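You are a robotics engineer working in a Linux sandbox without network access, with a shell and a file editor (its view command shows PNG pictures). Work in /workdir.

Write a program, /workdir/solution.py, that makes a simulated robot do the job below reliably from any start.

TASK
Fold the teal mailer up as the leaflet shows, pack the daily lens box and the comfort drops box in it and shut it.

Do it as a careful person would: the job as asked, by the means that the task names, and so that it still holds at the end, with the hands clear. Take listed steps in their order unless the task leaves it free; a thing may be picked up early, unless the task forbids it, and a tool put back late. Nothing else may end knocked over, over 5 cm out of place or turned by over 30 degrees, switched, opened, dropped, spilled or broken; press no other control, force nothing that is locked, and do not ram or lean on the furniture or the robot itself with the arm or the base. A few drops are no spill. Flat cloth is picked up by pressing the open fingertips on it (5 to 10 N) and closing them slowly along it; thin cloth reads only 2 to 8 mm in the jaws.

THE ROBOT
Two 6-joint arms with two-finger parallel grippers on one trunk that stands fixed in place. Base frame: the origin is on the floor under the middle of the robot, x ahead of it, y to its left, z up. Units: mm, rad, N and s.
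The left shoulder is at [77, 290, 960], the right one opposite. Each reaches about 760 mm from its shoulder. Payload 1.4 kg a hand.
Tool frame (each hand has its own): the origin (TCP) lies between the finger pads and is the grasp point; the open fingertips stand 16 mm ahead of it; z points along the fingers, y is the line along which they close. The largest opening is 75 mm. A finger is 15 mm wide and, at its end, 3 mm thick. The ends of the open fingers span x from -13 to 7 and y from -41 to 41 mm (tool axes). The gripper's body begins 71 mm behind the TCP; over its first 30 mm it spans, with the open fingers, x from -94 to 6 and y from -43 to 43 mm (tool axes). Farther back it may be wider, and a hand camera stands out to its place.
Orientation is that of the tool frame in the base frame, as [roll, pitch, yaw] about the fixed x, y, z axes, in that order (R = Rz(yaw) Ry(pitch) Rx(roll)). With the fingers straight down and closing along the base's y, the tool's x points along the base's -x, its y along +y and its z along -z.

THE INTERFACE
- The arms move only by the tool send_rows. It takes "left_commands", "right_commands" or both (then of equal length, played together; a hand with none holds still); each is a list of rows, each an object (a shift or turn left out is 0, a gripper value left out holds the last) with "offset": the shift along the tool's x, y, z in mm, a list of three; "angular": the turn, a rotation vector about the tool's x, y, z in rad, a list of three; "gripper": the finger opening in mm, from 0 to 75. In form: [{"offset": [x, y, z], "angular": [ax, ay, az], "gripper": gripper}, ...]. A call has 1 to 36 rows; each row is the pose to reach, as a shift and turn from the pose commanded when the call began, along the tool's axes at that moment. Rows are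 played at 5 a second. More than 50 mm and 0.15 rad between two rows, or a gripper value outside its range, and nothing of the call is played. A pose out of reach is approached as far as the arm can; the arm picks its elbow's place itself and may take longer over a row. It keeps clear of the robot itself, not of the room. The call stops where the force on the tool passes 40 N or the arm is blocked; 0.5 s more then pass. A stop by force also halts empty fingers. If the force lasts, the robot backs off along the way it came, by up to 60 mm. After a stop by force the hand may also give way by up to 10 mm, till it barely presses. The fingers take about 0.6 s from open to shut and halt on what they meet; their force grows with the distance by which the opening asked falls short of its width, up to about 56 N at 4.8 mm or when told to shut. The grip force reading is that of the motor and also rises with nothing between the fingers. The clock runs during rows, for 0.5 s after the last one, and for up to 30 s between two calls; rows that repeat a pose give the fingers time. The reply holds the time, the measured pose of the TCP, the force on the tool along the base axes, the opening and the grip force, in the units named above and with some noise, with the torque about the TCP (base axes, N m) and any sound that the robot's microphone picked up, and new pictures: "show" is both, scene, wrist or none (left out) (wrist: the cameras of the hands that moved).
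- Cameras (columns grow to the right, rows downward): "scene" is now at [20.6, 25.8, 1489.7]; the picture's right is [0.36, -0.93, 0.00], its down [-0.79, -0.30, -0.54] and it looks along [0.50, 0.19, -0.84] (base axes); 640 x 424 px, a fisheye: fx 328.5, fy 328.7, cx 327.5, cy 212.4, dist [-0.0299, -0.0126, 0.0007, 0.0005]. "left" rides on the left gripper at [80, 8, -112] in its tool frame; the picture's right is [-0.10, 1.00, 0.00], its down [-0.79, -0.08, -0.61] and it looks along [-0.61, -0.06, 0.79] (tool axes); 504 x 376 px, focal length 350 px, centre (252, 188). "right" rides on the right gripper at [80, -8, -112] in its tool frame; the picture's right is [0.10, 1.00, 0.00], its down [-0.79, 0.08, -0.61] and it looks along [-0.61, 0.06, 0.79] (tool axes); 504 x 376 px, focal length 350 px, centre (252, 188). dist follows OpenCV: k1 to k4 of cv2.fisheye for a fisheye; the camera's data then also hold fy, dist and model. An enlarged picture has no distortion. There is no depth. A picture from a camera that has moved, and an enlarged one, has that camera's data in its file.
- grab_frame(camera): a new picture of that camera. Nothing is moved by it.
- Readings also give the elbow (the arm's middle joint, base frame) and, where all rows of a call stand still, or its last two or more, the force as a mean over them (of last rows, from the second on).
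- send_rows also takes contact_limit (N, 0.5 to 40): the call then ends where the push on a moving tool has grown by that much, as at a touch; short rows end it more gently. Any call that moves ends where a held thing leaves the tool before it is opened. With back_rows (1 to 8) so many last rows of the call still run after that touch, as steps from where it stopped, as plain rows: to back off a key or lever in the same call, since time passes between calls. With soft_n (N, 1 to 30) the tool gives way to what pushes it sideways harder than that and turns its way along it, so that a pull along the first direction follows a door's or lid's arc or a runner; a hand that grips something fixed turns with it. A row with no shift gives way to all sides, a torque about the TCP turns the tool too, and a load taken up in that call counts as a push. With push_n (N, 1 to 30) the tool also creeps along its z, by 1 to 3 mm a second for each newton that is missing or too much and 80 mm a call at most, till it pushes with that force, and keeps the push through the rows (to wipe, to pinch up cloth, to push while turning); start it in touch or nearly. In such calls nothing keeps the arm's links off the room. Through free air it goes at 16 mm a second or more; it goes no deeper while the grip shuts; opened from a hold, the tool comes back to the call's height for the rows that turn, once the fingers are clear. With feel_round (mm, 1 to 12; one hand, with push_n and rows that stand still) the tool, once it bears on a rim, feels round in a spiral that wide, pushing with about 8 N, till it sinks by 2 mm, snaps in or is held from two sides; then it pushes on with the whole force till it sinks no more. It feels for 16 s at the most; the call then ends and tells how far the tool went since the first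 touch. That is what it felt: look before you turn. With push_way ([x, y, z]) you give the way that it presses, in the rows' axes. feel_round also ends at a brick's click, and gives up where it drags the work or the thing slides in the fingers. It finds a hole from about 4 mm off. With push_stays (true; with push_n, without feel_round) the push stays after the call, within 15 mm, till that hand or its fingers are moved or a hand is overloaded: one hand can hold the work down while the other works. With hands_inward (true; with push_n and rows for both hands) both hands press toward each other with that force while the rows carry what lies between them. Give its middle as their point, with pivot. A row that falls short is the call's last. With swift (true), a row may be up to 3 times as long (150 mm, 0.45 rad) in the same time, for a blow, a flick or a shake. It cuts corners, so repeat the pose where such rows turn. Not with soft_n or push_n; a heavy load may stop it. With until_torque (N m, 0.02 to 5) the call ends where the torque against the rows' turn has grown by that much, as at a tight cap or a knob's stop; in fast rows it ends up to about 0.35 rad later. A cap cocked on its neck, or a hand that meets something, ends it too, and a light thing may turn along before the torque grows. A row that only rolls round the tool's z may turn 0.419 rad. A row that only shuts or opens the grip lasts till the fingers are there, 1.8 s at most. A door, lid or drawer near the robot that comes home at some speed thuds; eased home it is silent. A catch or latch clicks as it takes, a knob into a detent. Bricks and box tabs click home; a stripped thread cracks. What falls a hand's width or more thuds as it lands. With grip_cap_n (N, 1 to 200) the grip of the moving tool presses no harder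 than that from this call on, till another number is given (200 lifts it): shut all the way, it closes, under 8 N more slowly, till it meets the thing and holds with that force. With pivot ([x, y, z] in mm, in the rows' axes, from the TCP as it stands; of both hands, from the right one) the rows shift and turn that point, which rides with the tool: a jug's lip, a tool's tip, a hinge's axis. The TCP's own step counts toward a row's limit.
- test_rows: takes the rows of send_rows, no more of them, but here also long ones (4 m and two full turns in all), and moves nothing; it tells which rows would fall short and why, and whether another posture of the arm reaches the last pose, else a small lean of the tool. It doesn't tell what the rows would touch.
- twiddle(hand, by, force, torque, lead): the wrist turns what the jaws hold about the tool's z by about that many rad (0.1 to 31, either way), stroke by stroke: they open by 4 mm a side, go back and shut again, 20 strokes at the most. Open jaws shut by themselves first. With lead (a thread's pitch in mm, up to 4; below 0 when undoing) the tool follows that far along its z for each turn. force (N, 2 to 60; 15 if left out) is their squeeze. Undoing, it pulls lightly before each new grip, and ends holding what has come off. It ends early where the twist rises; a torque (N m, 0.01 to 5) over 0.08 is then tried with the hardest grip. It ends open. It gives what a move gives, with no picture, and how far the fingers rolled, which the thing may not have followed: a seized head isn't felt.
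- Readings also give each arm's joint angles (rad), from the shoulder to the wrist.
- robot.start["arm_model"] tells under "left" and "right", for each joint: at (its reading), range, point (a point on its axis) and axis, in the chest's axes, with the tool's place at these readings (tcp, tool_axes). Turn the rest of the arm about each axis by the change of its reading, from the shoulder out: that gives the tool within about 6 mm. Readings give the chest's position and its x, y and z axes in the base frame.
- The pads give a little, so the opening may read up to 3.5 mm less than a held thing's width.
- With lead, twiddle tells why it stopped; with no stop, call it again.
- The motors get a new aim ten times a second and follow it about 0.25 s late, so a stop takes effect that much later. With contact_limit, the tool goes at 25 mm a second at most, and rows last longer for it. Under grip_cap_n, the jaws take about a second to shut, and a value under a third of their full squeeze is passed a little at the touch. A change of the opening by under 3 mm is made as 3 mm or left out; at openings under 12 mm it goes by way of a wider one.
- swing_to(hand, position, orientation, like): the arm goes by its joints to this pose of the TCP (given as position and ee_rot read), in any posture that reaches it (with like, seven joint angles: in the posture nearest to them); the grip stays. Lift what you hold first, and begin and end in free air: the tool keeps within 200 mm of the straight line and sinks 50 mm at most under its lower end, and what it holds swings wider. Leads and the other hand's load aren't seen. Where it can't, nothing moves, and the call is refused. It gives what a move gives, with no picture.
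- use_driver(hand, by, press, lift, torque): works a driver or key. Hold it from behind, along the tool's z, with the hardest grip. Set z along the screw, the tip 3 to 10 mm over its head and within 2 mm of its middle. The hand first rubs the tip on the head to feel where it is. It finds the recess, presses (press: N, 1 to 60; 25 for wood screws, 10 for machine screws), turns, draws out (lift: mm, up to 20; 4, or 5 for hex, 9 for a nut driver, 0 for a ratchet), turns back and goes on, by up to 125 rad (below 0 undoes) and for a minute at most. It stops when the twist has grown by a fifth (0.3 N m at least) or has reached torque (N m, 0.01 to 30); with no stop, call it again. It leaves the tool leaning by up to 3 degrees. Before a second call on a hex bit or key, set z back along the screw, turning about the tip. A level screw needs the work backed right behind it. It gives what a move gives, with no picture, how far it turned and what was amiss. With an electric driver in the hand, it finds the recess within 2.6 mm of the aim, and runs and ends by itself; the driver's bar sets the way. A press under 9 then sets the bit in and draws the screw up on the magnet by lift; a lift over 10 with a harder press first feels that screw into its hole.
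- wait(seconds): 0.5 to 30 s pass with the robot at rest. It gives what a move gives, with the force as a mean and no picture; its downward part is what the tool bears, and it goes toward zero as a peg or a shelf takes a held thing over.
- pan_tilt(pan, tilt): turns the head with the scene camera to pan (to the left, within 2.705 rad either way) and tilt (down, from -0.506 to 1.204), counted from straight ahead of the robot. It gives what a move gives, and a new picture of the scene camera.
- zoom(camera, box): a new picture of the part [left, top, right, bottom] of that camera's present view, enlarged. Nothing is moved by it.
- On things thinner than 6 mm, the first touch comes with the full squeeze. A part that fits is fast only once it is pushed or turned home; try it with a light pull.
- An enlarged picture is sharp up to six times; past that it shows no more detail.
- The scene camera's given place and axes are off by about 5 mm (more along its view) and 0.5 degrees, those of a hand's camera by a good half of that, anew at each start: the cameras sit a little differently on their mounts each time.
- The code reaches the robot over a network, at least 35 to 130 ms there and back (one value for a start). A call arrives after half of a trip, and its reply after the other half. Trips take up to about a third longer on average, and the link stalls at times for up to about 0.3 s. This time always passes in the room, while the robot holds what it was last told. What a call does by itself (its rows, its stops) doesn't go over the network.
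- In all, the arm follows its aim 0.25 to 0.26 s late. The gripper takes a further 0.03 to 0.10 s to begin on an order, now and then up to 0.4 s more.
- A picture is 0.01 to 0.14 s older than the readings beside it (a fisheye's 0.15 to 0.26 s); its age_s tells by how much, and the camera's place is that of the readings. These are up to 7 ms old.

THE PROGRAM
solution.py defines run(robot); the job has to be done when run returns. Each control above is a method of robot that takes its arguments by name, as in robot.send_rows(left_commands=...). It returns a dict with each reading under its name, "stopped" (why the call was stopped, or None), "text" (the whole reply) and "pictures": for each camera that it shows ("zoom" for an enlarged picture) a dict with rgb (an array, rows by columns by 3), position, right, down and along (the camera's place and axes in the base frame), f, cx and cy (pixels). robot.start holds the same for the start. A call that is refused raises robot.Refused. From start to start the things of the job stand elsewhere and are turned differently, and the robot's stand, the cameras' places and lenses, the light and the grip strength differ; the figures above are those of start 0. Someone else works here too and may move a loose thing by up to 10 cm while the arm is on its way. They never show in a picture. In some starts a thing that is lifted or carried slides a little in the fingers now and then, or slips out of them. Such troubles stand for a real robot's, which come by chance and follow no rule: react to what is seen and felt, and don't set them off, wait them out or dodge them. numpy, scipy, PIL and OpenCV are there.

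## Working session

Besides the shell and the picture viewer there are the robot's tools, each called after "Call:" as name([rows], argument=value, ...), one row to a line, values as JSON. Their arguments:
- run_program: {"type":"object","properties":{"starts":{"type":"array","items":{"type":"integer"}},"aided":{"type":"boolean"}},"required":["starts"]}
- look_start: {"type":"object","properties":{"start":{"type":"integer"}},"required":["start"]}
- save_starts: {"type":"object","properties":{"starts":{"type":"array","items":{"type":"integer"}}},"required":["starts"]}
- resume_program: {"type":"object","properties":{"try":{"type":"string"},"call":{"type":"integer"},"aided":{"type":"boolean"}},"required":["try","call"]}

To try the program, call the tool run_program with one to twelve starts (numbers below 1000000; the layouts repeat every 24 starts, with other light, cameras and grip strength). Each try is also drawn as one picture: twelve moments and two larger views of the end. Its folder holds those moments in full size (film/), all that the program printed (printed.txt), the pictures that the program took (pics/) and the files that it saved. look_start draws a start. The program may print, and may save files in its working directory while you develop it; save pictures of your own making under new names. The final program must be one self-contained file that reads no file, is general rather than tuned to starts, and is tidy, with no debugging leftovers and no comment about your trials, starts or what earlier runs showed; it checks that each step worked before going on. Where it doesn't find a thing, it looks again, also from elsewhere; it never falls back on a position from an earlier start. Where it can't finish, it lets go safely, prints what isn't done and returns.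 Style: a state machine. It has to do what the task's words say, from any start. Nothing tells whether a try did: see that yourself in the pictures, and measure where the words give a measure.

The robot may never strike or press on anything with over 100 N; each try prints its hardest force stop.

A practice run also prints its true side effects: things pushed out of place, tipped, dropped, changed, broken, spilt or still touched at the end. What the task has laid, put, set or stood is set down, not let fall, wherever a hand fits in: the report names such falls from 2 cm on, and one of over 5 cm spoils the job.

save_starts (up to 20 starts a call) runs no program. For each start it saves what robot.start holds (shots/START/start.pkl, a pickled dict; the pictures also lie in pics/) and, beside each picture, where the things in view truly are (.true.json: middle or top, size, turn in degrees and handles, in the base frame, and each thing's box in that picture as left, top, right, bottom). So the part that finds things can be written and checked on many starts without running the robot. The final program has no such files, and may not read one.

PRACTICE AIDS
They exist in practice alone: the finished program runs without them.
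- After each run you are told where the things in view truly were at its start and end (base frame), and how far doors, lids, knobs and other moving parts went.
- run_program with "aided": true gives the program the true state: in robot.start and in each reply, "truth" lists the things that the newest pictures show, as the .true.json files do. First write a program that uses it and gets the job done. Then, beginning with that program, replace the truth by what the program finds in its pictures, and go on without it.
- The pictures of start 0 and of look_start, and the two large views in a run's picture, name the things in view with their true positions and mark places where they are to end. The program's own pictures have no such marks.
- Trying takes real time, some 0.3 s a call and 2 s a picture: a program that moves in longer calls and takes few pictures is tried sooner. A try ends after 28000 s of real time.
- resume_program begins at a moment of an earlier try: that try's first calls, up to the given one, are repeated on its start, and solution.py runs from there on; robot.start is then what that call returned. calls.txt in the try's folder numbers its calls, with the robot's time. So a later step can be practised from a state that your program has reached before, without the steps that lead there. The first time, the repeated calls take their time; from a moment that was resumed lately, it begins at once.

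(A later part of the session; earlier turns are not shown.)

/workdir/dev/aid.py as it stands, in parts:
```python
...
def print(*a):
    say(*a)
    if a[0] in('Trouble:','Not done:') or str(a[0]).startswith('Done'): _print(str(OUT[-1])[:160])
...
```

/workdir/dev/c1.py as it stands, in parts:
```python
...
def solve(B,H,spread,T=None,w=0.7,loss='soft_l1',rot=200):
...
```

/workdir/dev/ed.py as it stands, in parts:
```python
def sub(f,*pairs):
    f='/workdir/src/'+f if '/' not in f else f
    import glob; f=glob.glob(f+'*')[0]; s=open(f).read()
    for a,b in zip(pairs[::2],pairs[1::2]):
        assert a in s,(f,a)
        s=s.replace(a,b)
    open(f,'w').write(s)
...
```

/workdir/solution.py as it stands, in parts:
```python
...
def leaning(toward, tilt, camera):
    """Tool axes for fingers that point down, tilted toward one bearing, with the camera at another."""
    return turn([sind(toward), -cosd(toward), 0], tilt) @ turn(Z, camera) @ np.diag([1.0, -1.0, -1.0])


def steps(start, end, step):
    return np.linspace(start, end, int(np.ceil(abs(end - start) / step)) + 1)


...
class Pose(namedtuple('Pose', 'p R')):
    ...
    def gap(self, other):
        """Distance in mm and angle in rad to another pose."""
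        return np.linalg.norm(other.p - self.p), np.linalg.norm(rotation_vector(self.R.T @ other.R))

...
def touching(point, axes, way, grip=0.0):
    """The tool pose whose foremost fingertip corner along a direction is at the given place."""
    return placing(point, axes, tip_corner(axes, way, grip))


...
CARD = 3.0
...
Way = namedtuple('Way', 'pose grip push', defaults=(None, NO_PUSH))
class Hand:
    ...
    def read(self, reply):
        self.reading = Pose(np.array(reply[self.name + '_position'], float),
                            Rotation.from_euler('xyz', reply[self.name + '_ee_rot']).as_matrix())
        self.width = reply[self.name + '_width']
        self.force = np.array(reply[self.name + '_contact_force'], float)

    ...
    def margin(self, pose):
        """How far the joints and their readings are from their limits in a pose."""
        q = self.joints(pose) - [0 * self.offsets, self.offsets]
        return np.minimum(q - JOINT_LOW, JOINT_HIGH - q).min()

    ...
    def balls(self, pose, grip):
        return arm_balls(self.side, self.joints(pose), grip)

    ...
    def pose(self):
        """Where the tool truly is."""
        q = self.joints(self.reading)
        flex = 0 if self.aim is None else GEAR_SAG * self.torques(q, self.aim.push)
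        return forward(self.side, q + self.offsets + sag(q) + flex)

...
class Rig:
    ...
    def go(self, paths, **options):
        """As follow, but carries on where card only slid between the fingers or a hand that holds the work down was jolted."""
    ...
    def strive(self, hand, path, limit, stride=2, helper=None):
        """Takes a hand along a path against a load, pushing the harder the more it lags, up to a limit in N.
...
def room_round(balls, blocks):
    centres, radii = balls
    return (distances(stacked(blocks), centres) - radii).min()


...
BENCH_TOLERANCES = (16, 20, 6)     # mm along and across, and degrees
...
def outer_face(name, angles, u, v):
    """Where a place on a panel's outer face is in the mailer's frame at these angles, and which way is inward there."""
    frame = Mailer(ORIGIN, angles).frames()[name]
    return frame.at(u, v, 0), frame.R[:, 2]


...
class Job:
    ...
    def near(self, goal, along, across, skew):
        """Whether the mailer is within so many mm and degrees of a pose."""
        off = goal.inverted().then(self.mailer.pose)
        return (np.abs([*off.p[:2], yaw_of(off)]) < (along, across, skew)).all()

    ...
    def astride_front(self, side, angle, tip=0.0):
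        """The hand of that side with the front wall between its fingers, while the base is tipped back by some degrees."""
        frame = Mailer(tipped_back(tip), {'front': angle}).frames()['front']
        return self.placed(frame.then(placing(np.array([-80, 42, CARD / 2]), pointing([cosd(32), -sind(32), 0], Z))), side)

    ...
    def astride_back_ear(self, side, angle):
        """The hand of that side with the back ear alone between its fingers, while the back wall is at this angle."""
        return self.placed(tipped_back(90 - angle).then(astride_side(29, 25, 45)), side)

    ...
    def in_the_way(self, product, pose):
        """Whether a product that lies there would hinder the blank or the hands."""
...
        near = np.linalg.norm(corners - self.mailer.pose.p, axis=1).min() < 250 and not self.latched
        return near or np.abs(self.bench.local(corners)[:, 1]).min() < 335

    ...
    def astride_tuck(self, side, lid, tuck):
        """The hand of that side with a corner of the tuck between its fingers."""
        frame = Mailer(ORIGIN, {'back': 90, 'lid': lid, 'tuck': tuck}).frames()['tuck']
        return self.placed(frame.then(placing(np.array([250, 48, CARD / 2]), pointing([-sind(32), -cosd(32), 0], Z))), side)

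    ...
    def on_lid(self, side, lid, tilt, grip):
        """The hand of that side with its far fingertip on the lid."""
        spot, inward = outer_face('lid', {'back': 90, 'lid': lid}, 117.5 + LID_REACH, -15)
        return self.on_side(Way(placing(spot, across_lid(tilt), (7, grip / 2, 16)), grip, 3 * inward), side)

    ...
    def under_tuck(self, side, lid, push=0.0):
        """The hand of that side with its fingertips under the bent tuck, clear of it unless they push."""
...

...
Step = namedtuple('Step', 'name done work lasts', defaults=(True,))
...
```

```bash
cd /workdir && cat src/62_close.py src/70_machine.py
```

```text
    # ------------------------------------------------------------ packing

    def inside_lid(self, side, angle, push=0.0):
        """The hand of that side with its fingertips against the inner face of the lid."""
        spot, inward = outer_face('lid', {'back': 90, 'lid': angle}, 200, 35)
        axes = leaning(*(np.interp(angle, [-45, -20, 0], row) for row in ([-30, -25, -21], [55, 61, 70], [160, 158, 155])))
        return self.on_side(Way(touching(spot + CARD * inward, axes, -inward), 0, -inward * push), side)

    def open_lid(self):
        """Bends the lid back, out of the wrists' way."""
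        side = self.roomier_side(lambda side: [self.inside_lid(side, angle).pose for angle in (14, -42)])
        rig, worker, holder = self.rig, self.hands[side], self.hands[-side]
        self.hold_front(holder)
        self.travel(worker, self.inside_lid(side, 14).pose, 0)
        self.expect({'lid': -16})
        rig.strive(worker, [self.inside_lid(side, angle, np.clip(-angle / 4, 0, 3)) for angle in steps(7, -42, 7)], 6, stride=3)
        self.note('opened')
        rig.wait(3)
        rig.ease(worker, [self.inside_lid(side, angle) for angle in steps(-42, 0, 7)])
        self.park(worker)
        self.let_go_front(holder)

    def in_the_way(self, product, pose):
        """Whether a product that lies there would hinder the blank or the hands."""
        corners = pose.map(np.array(list(every((-0.5, 0.5), (-0.5, 0.5), [0]))) * product.size)
        near = np.linalg.norm(corners - self.mailer.pose.p, axis=1).min() < 250 and not self.latched
        return near or np.abs(self.bench.local(corners)[:, 1]).min() < 335

    def under_hand(self, hand, product, expected, tolerance):
        """Where the hand's camera shows a product that should lie there."""
        seen = find_product(product, self.eyes.from_hand(hand), expected.p[2], expected)
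        if seen is None or np.dot(seen.gap(expected), [1, 100]) > tolerance:
            raise Trouble(f'the {product.name} is not where it was')
        return seen

    def pick_up(self, product):
        """Takes a product by its long sides, looking as the hand comes down. Returns the hand, and its pose on the product."""
        rig, lying = self.rig, self.find(product)
        hand = self.hands[1 if lying.p[1] > self.bench.p[1] else -1]
        grasp = max((GRASP, flat(0, 0, 180).then(GRASP)),
                    key=lambda grasp: hand.margin(lying.then(grasp).shifted(Z * 70)))
        self.hover(hand, lying.then(grasp), 75, 70)
        lying = self.under_hand(hand, product, lying, 30)
        rig.move(hand, lying.then(grasp).shifted(Z * 26), pace=15)
        rig.settle(hand)
        lying = self.lying[product] = self.under_hand(hand, product, lying, 15)
        rig.follow({hand: [Way(lying.then(grasp))]}, pace=3, contact_limit=11)
        if hand.pose().p[2] > lying.then(grasp).p[2] + 7:
            raise Trouble('the fingers came down on something')
        self.under_hand(hand, product, lying, 12)
        self.carried = (hand, [lying.then(grasp).shifted(Z * height) for height in (20, 0)])
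        rig.set_grip(hand, 0, newtons=10)
        rig.wait(1)
        self.check_grip(product)
        return hand, grasp

    def check_grip(self, product):
        self.note('grip', product)
        if abs(self.carried[0].width + 1.5 - product.size[1]) > 6:
            self.carried = None
            raise Trouble(f'the {product.name} is not between the fingers')

    def slid(self, hand, product, grasp):
        """How far a product is seen to have slid lengthwise in the fingers."""
        held = hand.pose().then(grasp.inverted())
        with suppress(Trouble):     # glare may hide its print
            return held.R[:, 0] * held.local(self.under_hand(hand, product, flat(*held.p[:2], yaw_of(held), held.p[2]), 35).p)[0]
        return np.zeros(3)

    def carry(self, product, poses):
        """Takes a held product through some poses of the hand, and keeps the way back."""
        hand, way_back = self.carried
        for pose in poses:
            self.rig.move(hand, pose, pace=25)
            self.check_grip(product)
            way_back.insert(0, pose)

    def set_down(self, product, pose, rise):
        rig, hand = self.rig, self.carried[0]
        rig.move(hand, pose.shifted(Z * 8), pace=15)
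        rig.settle(hand)
        rig.move(hand, pose, pace=4, hold=1)
        self.note('down')
        self.carried = None
        rig.set_grip(hand, product.size[1] + 9)
        self.lift(hand, by=Z * rise)

    def move_aside(self, product):
        """Lays a product on the nearest free spot that is out of the way."""
        hand, grasp = self.pick_up(product)
        clutter, lying = stacked(self.clutter), self.lying[product]
        spots = [on_table(x, self.bench.p[1] + hand.side * v, 0 if grasp is GRASP else 180)
                 for x, v in every(steps(self.edge.p[0] + 80, 440, 20), (385, 405, 425, 445))]
        spots = [spot for spot in spots if not self.in_the_way(product, spot)
                 and distances(clutter, spot.map(np.outer((-40, 0, 40), X))).min() > 55]
        if not spots:
            raise Trouble(f'there is no room for the {product.name}')
        spot = min(spots, key=lambda spot: np.linalg.norm(spot.p - [350, lying.p[1], TABLE]))
        self.carry(product, [pose.then(grasp).shifted(Z * 16) for pose in (lying, spot)])
        self.lying[product] = spot
        self.set_down(product, spot.then(grasp), 35)

    def floor(self):
        """How high over the table the next product is to lie in the mailer."""
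        return CARD + sum(product.size[2] for product in self.packed)

    def pack(self, product):
        """Sets a product down in the mailer, on those that are in it."""
        hand, grasp = self.pick_up(product)

        def at(u, v, z, yaw=-90):
            return self.mailer.pose.then(flat(u, v * hand.side, yaw * hand.side, z)).then(GRASP)

        self.carry(product, [hand.aim.pose.shifted(Z * 16), at(-5, 215, 16, 0), at(-5, 190, 85), at(4, 0, 85)])
        self.rig.settle(hand)
        self.confirm()
        slid = self.slid(hand, product, grasp)
        self.carry(product, [at(4, 0, height).shifted(-slid) for height in (85, self.floor() + 16)])
        self.note('over', hand.name)
        self.set_down(product, at(4, 0, self.floor()).shifted(-slid), 80 - self.floor())

    def lies_inside(self, product):
        """Whether the head sees a product lie flat in the mailer."""
        seen = find_product(product, self.eyes.from_head(self.mailer.pose.at(0, 0, self.floor()), 110), TABLE + self.floor())
        return seen is not None and (np.abs(self.mailer.pose.local(seen.p))[:2] < (28, 32)).all()

    # ------------------------------------------------------------ wings and tuck

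    def behind_wing(self, side, angle, push=0.0):
        """The hand of that side with its fingertips against the outer face of a wing."""
        axes = leaning(*(np.interp(angle, [-30, 0, 40, 80, 115, 150], row) for row in WING_LEANS))
        spot, inward = outer_face(('wing', 1), {'back': 90, 'lid': self.mailer.angles['lid'], ('wing', 1): max(angle, 0)}, 176, 114)
        return self.on_side(Way(touching(spot + min(angle, 0) * 0.7 * inward, axes, inward), 0, inward * push), side)

    def crease_wing(self, side):
        """Folds a wing far in, so that it springs back to about square."""
        rig, worker, holder = self.rig, self.hands[side], self.hands[-side]
        self.hold_front(holder)
        start = self.behind_wing(side, -30).pose
        self.travel(worker, start.shifted(self.way(0, 30 * side, 5)), 0)
        rig.move(worker, start, pace=15)
        self.expect({('wing', side): 85})
        rig.go({worker: [self.behind_wing(side, angle, np.clip(angle / 6, 0, 3)) for angle in steps(-30, 20, 8)]})
        rig.strive(worker, [self.behind_wing(side, angle, 4) for angle in steps(28, 152, 8)], 9, stride=3)
        self.note('over')
        rig.wait(6)
        rig.ease(worker, [self.behind_wing(side, angle) for angle in steps(150, 60, 8)])
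        self.lift(worker, by=self.way(-5, 30 * side, 10))
        self.let_go_front(holder)

    def astride_tuck(self, side, lid, tuck):
        """The hand of that side with a corner of the tuck between its fingers."""
        frame = Mailer(ORIGIN, {'back': 90, 'lid': lid, 'tuck': tuck}).frames()['tuck']
        return self.placed(frame.then(placing(np.array([250, 48, CARD / 2]), pointing([-sind(32), -cosd(32), 0], Z))), side)

    def crease_tuck(self):
        """Pinches the tuck and bends it in, then draws the lid upright by it."""
        side = self.roomier_side(lambda side: [self.astride_tuck(side, self.mailer.angles['lid'], 0)])
        rig, worker, holder = self.rig, self.hands[side], self.hands[-side]
        self.hold_front(holder)
        lid, first = self.mailer.angles['lid'], self.mailer.angles['tuck']
        pose = self.astride_tuck(side, lid, first)
        self.travel(worker, pose.shifted(self.way(0, 36 * side, 0)), 45)
        rig.move(worker, pose, pace=15)
        self.pinch(worker)
        self.expect({'lid': -5, 'tuck': 55})
        rig.strive(worker, [Way(self.astride_tuck(side, *angles)) for angles in between((lid, first), (-25, 102), 8)[1:]], 6, stride=4)
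        self.note('bent')
        rig.wait(2)
        rig.strive(worker, [Way(self.astride_tuck(side, -25 + 31 * share, 102 - 40 * share)) for share in steps(0.2, 1, 0.2)], 6, stride=3)
        self.note('up')
        rig.wait(5)
        rig.ease(worker, [Way(self.astride_tuck(side, 6 - 12 * share, 62 - 7 * share)) for share in steps(0, 1, 0.25)])
        self.tuck_set = True
        rig.set_grip(worker, 40)
        self.lift(worker, by=self.way(0, 45 * side, 0))
        self.let_go_front(holder)

    # ------------------------------------------------------------ shutting

    def astride_corner(self, side, lid, tuck, reach, push=0.0):
        """The hand of that side with one fingertip on the tuck, so far from its crease, and the other on or over the lid."""
        angles = {'back': 90, 'lid': lid, 'tuck': tuck}
        on_tuck, on_lid = outer_face('tuck', angles, 219.5 + reach, -15)[0], outer_face('lid', angles, 117.5 + LID_REACH, -15)[0]
        span = on_lid - on_tuck
        tilt, grip = max(np.degrees(np.arctan2(span[2], span[0])), -6), np.linalg.norm(span)
        push = push * np.array([np.interp(lid, [30, 60], [-0.5, 1.5]), 0, -3.5])
        return self.on_side(Way(placing(on_tuck, across_lid(tilt), (7, -grip / 2, 16)), grip, push), side)

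    def on_lid(self, side, lid, tilt, grip):
        """The hand of that side with its far fingertip on the lid."""
        spot, inward = outer_face('lid', {'back': 90, 'lid': lid}, 117.5 + LID_REACH, -15)
        return self.on_side(Way(placing(spot, across_lid(tilt), (7, grip / 2, 16)), grip, 3 * inward), side)

    def behind_back_wall(self, side):
        """The hand of that side with its fingertips behind the back wall."""
        return self.placed(touching(np.array([55.5, 15, 50]), leaning(-97, 68, 180), -X), side)

    def rim_shows(self, side):
        """Whether the front wall's cut edge shows on that side, as it does unless the tuck lies over it."""
        rim = self.mailer.pose.map(np.array([[(u, v * side, 64.5) for v in range(44, 62, 2)] for u in steps(-64, -46, 0.5)]))
        picture = self.eyes.from_head(rim, 100)
        self.note('rim %.2f' % sample(picture.teal, picture.project(rim)).mean(1).min())
        return sample(picture.teal, picture.project(rim)).mean(1).min() < 0

    def tucked(self):
        """Whether the tuck's end is inside the front wall."""
        angles = self.mailer.angles
        return angles['lid'] > 60 and angles['lid'] + angles['tuck'] > 160

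    def under_tuck(self, side, lid, push=0.0):
        """The hand of that side with its fingertips under the bent tuck, clear of it unless they push."""
        spot, inward = outer_face('tuck', {'back': 90, 'lid': lid, 'tuck': self.mailer.angles['tuck']}, 256, 52)
        return self.on_side(Way(placing(spot + 17 * inward, leaning(-80, 75, 170)), 0, -inward * push), side)

    def reopen_lid(self):
        """Lifts a lid that is half down, with its tuck outside, upright again."""
        side, lid = (1 if self.mailer.pose.p[1] > 0 else -1), self.mailer.angles['lid']
        rig, worker, holder = self.rig, self.hands[side], self.hands[-side]
        self.hold_down(holder, self.placed(touching(np.array([-38, 85, 66]), leaning(-88, 60, 160), -Z), -side), 0, 10)
        under = self.under_tuck(side, lid + 5).pose
        self.travel(worker, under.shifted(self.way(0, 55 * side, 10)), 0)
        rig.move(worker, under, pace=12)
        self.note('under')
        rig.strive(worker, [self.under_tuck(side, angle, np.clip((lid - angle) / 12, 0, 2)) for angle in steps(lid, -32, 6)], 6, stride=3)
        self.note('opened')
        rig.wait(5)
        rig.ease(worker, [self.under_tuck(side, angle) for angle in steps(-32, 14, 6)])
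        self.expect({'lid': -5, 'tuck': 47})
        self.lid_down = self.tuck_set = False
        self.lift(worker, by=self.way(0, 55 * side, 10))
        self.lift(holder, by=self.way(0, -30 * side, 25))

    def swing_lid(self, worker, helper):
        """Swings the lid down with its tuck bent far enough to pass inside the front wall. Returns whether it did."""
        rig, side, lid, tuck = self.rig, worker.side, self.mailer.angles['lid'], self.mailer.angles['tuck']
        start, stop = self.astride_corner(side, lid, tuck, 25), self.behind_back_wall(-side).shifted(self.way(-2, 0, 0))
        self.travel(helper, stop.shifted(self.way(28, -40 * side, 10)), 0)
        self.hover(worker, start.pose, start.grip)
        self.confirm()
        rig.go({helper: [Way(stop.shifted(self.way(11, 0, 0))), Way(stop)]}, pace=6)
        rig.settle(helper)
        self.look()
        rig.move(worker, self.astride_corner(side, lid, tuck, 25).pose.shifted(Z * 5), pace=12)
        rig.settle(worker)
        self.lid_down = True
        self.lock({('wing', 1): 88, ('wing', -1): 88})
        for a, b in pairs([(lid, tuck, 25), *(corner for corner in LID_WAY if corner[0] > lid)]):
            corners = between(a, b, 4)
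            rig.strive(worker, [self.astride_corner(side, *corner, min((corner[0] - lid) / 12, 1)) for corner in corners], 8,
                       helper=[Way(stop, push=self.way(np.interp(corner[0], [34, 58], [0, -1]), 0, 0)) for corner in corners])
            self.note('%d,%d' % b[:2])
            if b[1] > 90:
                self.lock({'lid': b[0], 'tuck': b[1]})
                self.look()
        rig.go({worker: [self.on_lid(side, *corner) for corner in ((68, 32, 38), (70, 18, 46), (72, 8, 54))], helper: [Way(stop)]}, pace=4)
        self.lock({'lid': 70, 'tuck': 104})
        with suppress(Trouble):     # a tuck that stands out spoils the fit
            self.look()
        self.note('in')
        return self.rim_shows(-side)

    def shut_lid(self):
        """Gets the tuck inside the front wall, presses the lid home and holds it there until its crease has set."""
        side = 1 if self.mailer.pose.p[1] > 0 else -1
        rig, worker, helper, lid, tucked = self.rig, self.hands[side], self.hands[-side], self.mailer.angles['lid'], self.tucked()
        if tucked:
            self.hover(worker, self.on_lid(side, lid, 8, 54).pose, 54)
            self.confirm()
        elif not self.swing_lid(worker, helper):
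            self.lock({'lid': 47, 'tuck': 55})
            rig.ease(worker, [self.on_lid(side, angle, 8, 54) for angle in steps(72, 25, 6)])
            raise Trouble('the tuck went down outside the front wall')
        self.lock({'lid': 91, 'tuck': 88})
        rig.strive(worker, [self.on_lid(side, angle, 8, 54) for angle in steps(74, 92, 3)], 15)
        self.note('pressed')
        if np.linalg.norm(worker.lag()) > 6:
            raise Trouble('the lid does not go home')
        rig.wait(25)
        self.lid_home = True
        self.lift(worker, by=self.way(-10, 30 * side, 110))
        if not tucked:
            self.lift(helper, by=self.way(28, -40 * side, 10))


# ---------------------------------------------------------------- the state machine

TRIES_A_STEP, MISHAPS_IN_A_ROW = 4, 6

# A step that lasts is not gone back to once it has been seen to be done.
Step = namedtuple('Step', 'name done work lasts', defaults=(True,))


def steps_of(job):
    """The steps in their order, each with whether the latest look shows it to be done."""
    yield Step('survey the table', job.bench is not None, job.survey)
    angles, sides = job.mailer.angles, {1: 'left', -1: 'right'}
    for product in PRODUCTS if len(job.latched) < 2 else ():
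        yield Step(f'lay the {product.name} aside', not job.in_the_way(product, job.lying[product]), partial(job.move_aside, product), False)
    yield Step('raise the back wall', angles['back'] > 30, job.raise_back_wall)
    yield Step('bring the mailer within reach', job.near(job.bench, *BENCH_TOLERANCES) or angles['lid'] > 20, job.bring_to_bench, False)
    yield Step('raise the front wall', angles['front'] > 30, job.raise_front_wall)
    yield Step('fold the front wall up', angles['front'] > 76, job.crease_front_wall)
    yield Step('fold the back wall up', angles['back'] > 72, job.crease_back_wall)
    for side, name in sides.items():
        yield Step(f'fold the {name} ears in', min(angles['front ear', side], angles['back ear', side]) > EAR_FOLDED,
                   partial(job.crease_ears, side))
    for side, name in sides.items():
        yield Step(f'roll the {name} side wall in', side in job.latched, partial(job.roll_side_wall, side))
    yield Step('bend the lid back', angles['lid'] < -6, job.open_lid)
    for product in PRODUCTS:
        yield Step(f'pack the {product.name}', product in job.packed, partial(job.pack, product))
    for side, name in sides.items():
        yield Step(f'bend the {name} wing in', angles['wing', side] > 74, partial(job.crease_wing, side))
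    yield Step('open the lid again', angles['lid'] < 20 or job.tucked(), job.reopen_lid, False)
    yield Step('bend the tuck', job.tuck_set and angles['tuck'] > 42, job.crease_tuck, False)
    yield Step('shut the lid', job.lid_home and angles['lid'] > 78 and job.tucked(), job.shut_lid)


class Machine:
    """Looks, chooses the first step that is not done, carries it out, and looks again. Each state returns the next."""

    def __init__(self, job):
        self.job, self.step, self.passed, self.tries, self.mishaps = job, None, set(), Counter(), 0

    def choose(self):
        """Finds the first step that is not done."""
        for self.step in steps_of(self.job):
            if not self.step.done and self.step.name not in self.passed:
                self.tries[self.step.name] += 1
                return self.work if self.tries[self.step.name] <= TRIES_A_STEP else self.give_up
            if self.step.lasts:
                self.passed.add(self.step.name)
        print('Done: the mailer is folded, packed and shut.')
        return None

    def work(self):
        """Carries the chosen step out."""
        print('Step:', self.step.name)
        self.step.work()
        self.mishaps = 0
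        return self.inspect

    def inspect(self):
        """Sees what has come of it."""
        self.job.take_stock()
        return self.choose

    def recover(self):
        """Frees the hands after a mishap."""
        self.job.back_off()
        if self.job.bench is None:
            return self.choose
        with suppress(Trouble):     # the hands may still hide too much
            self.job.look()
        return self.inspect

    def give_up(self):
        """Lets go, takes the hands away and tells what is left."""
        with suppress(Exception):
            self.job.back_off()
            self.job.park()
        print('Not done:', self.step.name, 'and what comes after it.')

    def run(self):
        state = self.choose
        while state:
            try:
                state = state()
            except Exception as trouble:    # whatever goes wrong, the hands have to let go
                print('Trouble:', trouble)
                self.mishaps += 1
                state = self.recover if self.mishaps < MISHAPS_IN_A_ROW else self.give_up


def run(robot):
    Machine(Job(robot)).run()
```

```bash
cd /workdir && cat dev/ed.py dev/final.py && cat > /tmp/tidy.py <<'EOF'
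import sys
sys.path.insert(0,'dev')
from ed import sub
sub('40', """            step = np.linalg.solve(slopes.T * weights @ slopes + np.diag(leeway ** -2.0), slopes.T * weights @ gaps - change / leeway ** 2)
""", """            normal = slopes.T * weights @ slopes + np.diag(leeway ** -2.0)
            step = np.linalg.solve(normal, slopes.T * weights @ gaps - change / leeway ** 2)
""")
sub('60', """            return min(room_round(hand.balls(eased, 75), self.clutter), 35) + 30 * min(hand.margin(eased), 0.3) - 60 * pose.gap(eased)[1]
""", """            room = room_round(hand.balls(eased, 75), self.clutter)
            return min(room, 35) + 30 * min(hand.margin(eased), 0.3) - 60 * pose.gap(eased)[1]
""", """        choices = [touching(np.array([u, 120, CARD]), leaning(0, tilt, 180), -Z) for u, tilt in ((0, 0), (-10, 15), (-25, 25), (-35, 40))]
""", """        choices = [touching(np.array([u, 120, CARD]), leaning(0, tilt, 180), -Z)
                   for u, tilt in ((0, 0), (-10, 15), (-25, 25), (-35, 40))]
""", """        rig.go({worker: [Way(self.astride_front(side, 92 * share, tip * (1 - share)), push=-Z * 6 * share) for share in steps(0, 1, 0.08)]}, hold=8)
""", """        rig.go({worker: [Way(self.astride_front(side, 92 * share, tip * (1 - share)), push=-Z * 6 * share)
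                         for share in steps(0, 1, 0.08)]}, hold=8)
""", """        spot, inward = outer_face((wall + ' ear', 1), {(wall + ' ear', 1): max(angle, 0), wall: 82 if end > 0 else 87}, 69.5 * end + 1.5, 119)
""", """        ear = (wall + ' ear', 1)
        spot, inward = outer_face(ear, {ear: max(angle, 0), wall: 82 if end > 0 else 87}, 69.5 * end + 1.5, 119)
""", """        rig.go({hand: [Way(self.astride_back_ear(side, first + share * (91 - first)), push=-Z * 10 * share) for share in steps(0, 1, 0.2)]})
""", """        rig.go({hand: [Way(self.astride_back_ear(side, first + share * (91 - first)), push=-Z * 10 * share)
                       for share in steps(0, 1, 0.2)]})
""")
sub('62', """        rig.strive(worker, [Way(self.astride_tuck(side, -25 + 31 * share, 102 - 40 * share)) for share in steps(0.2, 1, 0.2)], 6, stride=3)
""", """        rig.strive(worker, [Way(self.astride_tuck(side, -25 + 31 * share, 102 - 40 * share))
                            for share in steps(0.2, 1, 0.2)], 6, stride=3)
""", """        rig.strive(worker, [self.under_tuck(side, angle, np.clip((lid - angle) / 12, 0, 2)) for angle in steps(lid, -32, 6)], 6, stride=3)
""", """        rig.strive(worker, [self.under_tuck(side, angle, np.clip((lid - angle) / 12, 0, 2))
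                            for angle in steps(lid, -32, 6)], 6, stride=3)
""", """        rig.go({worker: [self.on_lid(side, *corner) for corner in ((68, 32, 38), (70, 18, 46), (72, 8, 54))], helper: [Way(stop)]}, pace=4)
""", """        rig.go({worker: [self.on_lid(side, *corner) for corner in ((68, 32, 38), (70, 18, 46), (72, 8, 54))],
                helper: [Way(stop)]}, pace=4)
""")
sub('70', """        yield Step(f'lay the {product.name} aside', not job.in_the_way(product, job.lying[product]), partial(job.move_aside, product), False)
""", """        yield Step(f'lay the {product.name} aside', not job.in_the_way(product, job.lying[product]),
                   partial(job.move_aside, product), False)
""", """    yield Step('bring the mailer within reach', job.near(job.bench, *BENCH_TOLERANCES) or angles['lid'] > 20, job.bring_to_bench, False)
""", """    yield Step('bring the mailer within reach', job.near(job.bench, *BENCH_TOLERANCES) or angles['lid'] > 20,
               job.bring_to_bench, False)
""")
EOF
python3 /tmp/tidy.py && python3 dev/final.py && awk 'length>135 {print FILENAME": "FNR": "length}' solution.py
cat > dev/undef.py <<'EOF'
import symtable, builtins, sys, ast
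src=open('solution.py').read()
top=symtable.symtable(src,'solution.py','exec')
defined={s.get_name() for s in top.get_symbols() if s.is_assigned() or s.is_imported() or s.is_namespace()}
def walk(t):
    for s in t.get_symbols():
        if s.is_referenced() and s.is_global() and s.get_name() not in defined and not hasattr(builtins,s.get_name()):
            print('undefined',s.get_name(),'in',t.get_name())
    for c in t.get_children(): walk(c)
walk(top)
tree=ast.parse(src)
attrs={n.attr for n in ast.walk(tree) if isinstance(n,ast.Attribute) and isinstance(n.ctx,ast.Store)}|{n.name for n in ast.walk(tree) if isinstance(n,ast.FunctionDef)}
for n in ast.walk(tree):
    if isinstance(n,ast.Attribute) and isinstance(n.value,ast.Name) and n.value.id in('self','job','rig','hand','eyes','worker','holder','helper') and n.attr not in attrs:
        print('attr?',n.value.id,n.attr,n.lineno)
EOF
python3 dev/undef.py; grep -n "note" solution.py
```

```text
def sub(f,*pairs):
    f='/workdir/src/'+f if '/' not in f else f
    import glob; f=glob.glob(f+'*')[0]; s=open(f).read()
    for a,b in zip(pairs[::2],pairs[1::2]):
        assert a in s,(f,a)
        s=s.replace(a,b)
    open(f,'w').write(s)
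def cut(f,a,b,new):
    import glob; f=glob.glob('/workdir/src/'+f+'*')[0]; s=open(f).read(); i=s.index(a); j=s.index(b,i) if b else len(s)
    open(f,'w').write(s[:i]+new+s[j:])
import glob,re
parts=[open(f).read() for f in sorted(glob.glob('/workdir/src/[0-8]*.py'))]
s=parts[0].rstrip('\n')
for p in parts[1:]:
    p=p.strip('\n'); s+=('\n\n' if p.startswith('    ') else '\n\n\n')+p
s=''.join(l+'\n' for l in s.split('\n') if 'self.note(' not in l)
open('/workdir/solution.py','w').write(s)
attr? self p 85
attr? self p 88
attr? self R 91
attr? self R 100
attr? self R 85
attr? self p 91
attr? self R 94
attr? self R 97
attr? self R 97
attr? self p 100
attr? self p 104
attr? self R 104
attr? self R 88
attr? self p 97
attr? self R 103
attr? self p 108
attr? self p 111
attr? self p 104
attr? self R 111
attr? self R 108
```

```bash
cd /workdir && head -40 dev/mock2.py; (time timeout 500 python3 dev/mock2.py 0 3) 2>&1 | tail -30
```

```text
# dry run of the whole machine with a kinematic robot and perception that echoes the belief
import sys,io,contextlib,copy,collections
exec(''.join(open(f).read() for f in sorted(__import__('glob').glob('/workdir/src/[0-8]*.py')))); import pickle,time,traceback
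src=open('/workdir/dev/mock.py').read(); ns=globals(); Rot=Rotation
exec(src[src.index('class Mock'):src.index('W={};')].replace("if min(g,b)<10:","if min(g,b)<6:").replace("if x.filename=='<string>'][2]","if x.filename=='<string>' and x.name in dir(Job) and x.name!='work'][0]").replace("s.st[h+'_width']=r['gripper']","s.st[h+'_width']=max(r['gripper'],J.held.get(h,0))"))
class K(Job):
    held={}
    def note(s,*a): pass
    def sight(s,leeway=None): return s.mailer
    def find(s,p): return s.lying.setdefault(p,s.P[p])
    def survey(s):
        for h in s.hands.values(): s.rig.anchor(h)
        s.park(); s.mailer=Mailer(s.M); y=np.clip(s.M.p[1],-BENCH_SHIFT,BENCH_SHIFT); s.edge=on_table(s.E,y,0); s.bench=on_table(max(BENCH_X,s.E+85),y,0); s.clutter=s.C
    def pick_up(s,p):
        global find_product
        find_product=lambda *a: s.lying[p]; s.eyes.from_hand=lambda h:None; return Job.pick_up(s,p)
    def rim_shows(s,side): return True
    def look_at_lid(s):
        global fit_lid
        fit_lid=lambda m,p:(m,1); s.eyes.from_hand=lambda h,**k:None; Job.look_at_lid(s)
    def check_pinch(s,h): pass
    def check_grip(s,p): pass
    def pinch(s,h): s.rig.settle(h); s.rig.set_grip(h,0)
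    def under_hand(s,h,p,e,t): return e
    def seat_tabs(s,h): Job.seat_tabs(s,h); return True
    def pack(s,p): Job.pack(s,p); s.inside=p
    def lies_inside(s,p): return getattr(s,'inside',None) is p
LAY={0:(289,(461,-58,4),(450,282,140),(468,-362,-164),(652,387),(617,-518)),1:(292,(483,-112,-28),(498,208,85),(438,-487,-11),(652,337),(640,-480)),3:(222,(405,-84,4),(367,257,-1),(411,-413,107),(602,337),(600,-500)),
 6:(299,(476,39,15),(433,411,13),(473,-291,-51),(652,487),(650,-400)),7:(305,(460,-26,-12),(481,321,100),(492,-336,144),(652,400),(650,-480)),9:(237,(433,83,2),(435,349,10),(412,-283,-123),(602,487),(620,-380)),10:(297,(473,-134,4),(481,179,-64),(479,-438,-124),(652,290),(650,-560)),11:(243,(413,138,5),(445,401,125),(424,-233,-119),(602,537),(644,-346))}
for n in map(int,sys.argv[1:]):
    e,M,a,b,c,d=LAY[n]; W={}; m=Mock(0); m.Refused=RuntimeError; J=K(m); J.E=e; J.M=on_table(*M); J.P={LENS:on_table(*a),DROPS:on_table(*b)}
    J.C=[(on_table(*c,0),[100,105,60]),(on_table(*d,0),[110,110,60]),(on_table(M[0]+340,0,0),[50,700,300])]
    o=io.StringIO(); t=time.time()
    class MM(Machine):
        def work(s):
            try: return Machine.work(s)
            except Trouble as e: print('Trouble from',s.step.name,[(f.name,f.lineno) for f in traceback.extract_tb(e.__traceback__)][2:5]); raise
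    try:
        with contextlib.redirect_stdout(o): MM(J).run()
    except Exception as e: print('ERR',[(f.name,f.lineno) for f in traceback.extract_tb(e.__traceback__)][3:],repr(e))
0 18 steps 789 s; cpu 8 ['Done: the mailer is folded, packed and shut.'] ['Done: the mailer is folded, packed and shut.'] {}
3 19 steps 807 s; cpu 8 ['Done: the mailer is folded, packed and shut.'] ['Done: the mailer is folded, packed and shut.'] {}

real	0m17.528s
user	0m16.814s
sys	0m0.076s
```

```bash
cd /workdir && tar czf backup/src_069.tgz src && cp solution.py backup/solution_069.py
```

```text
(no output)
```

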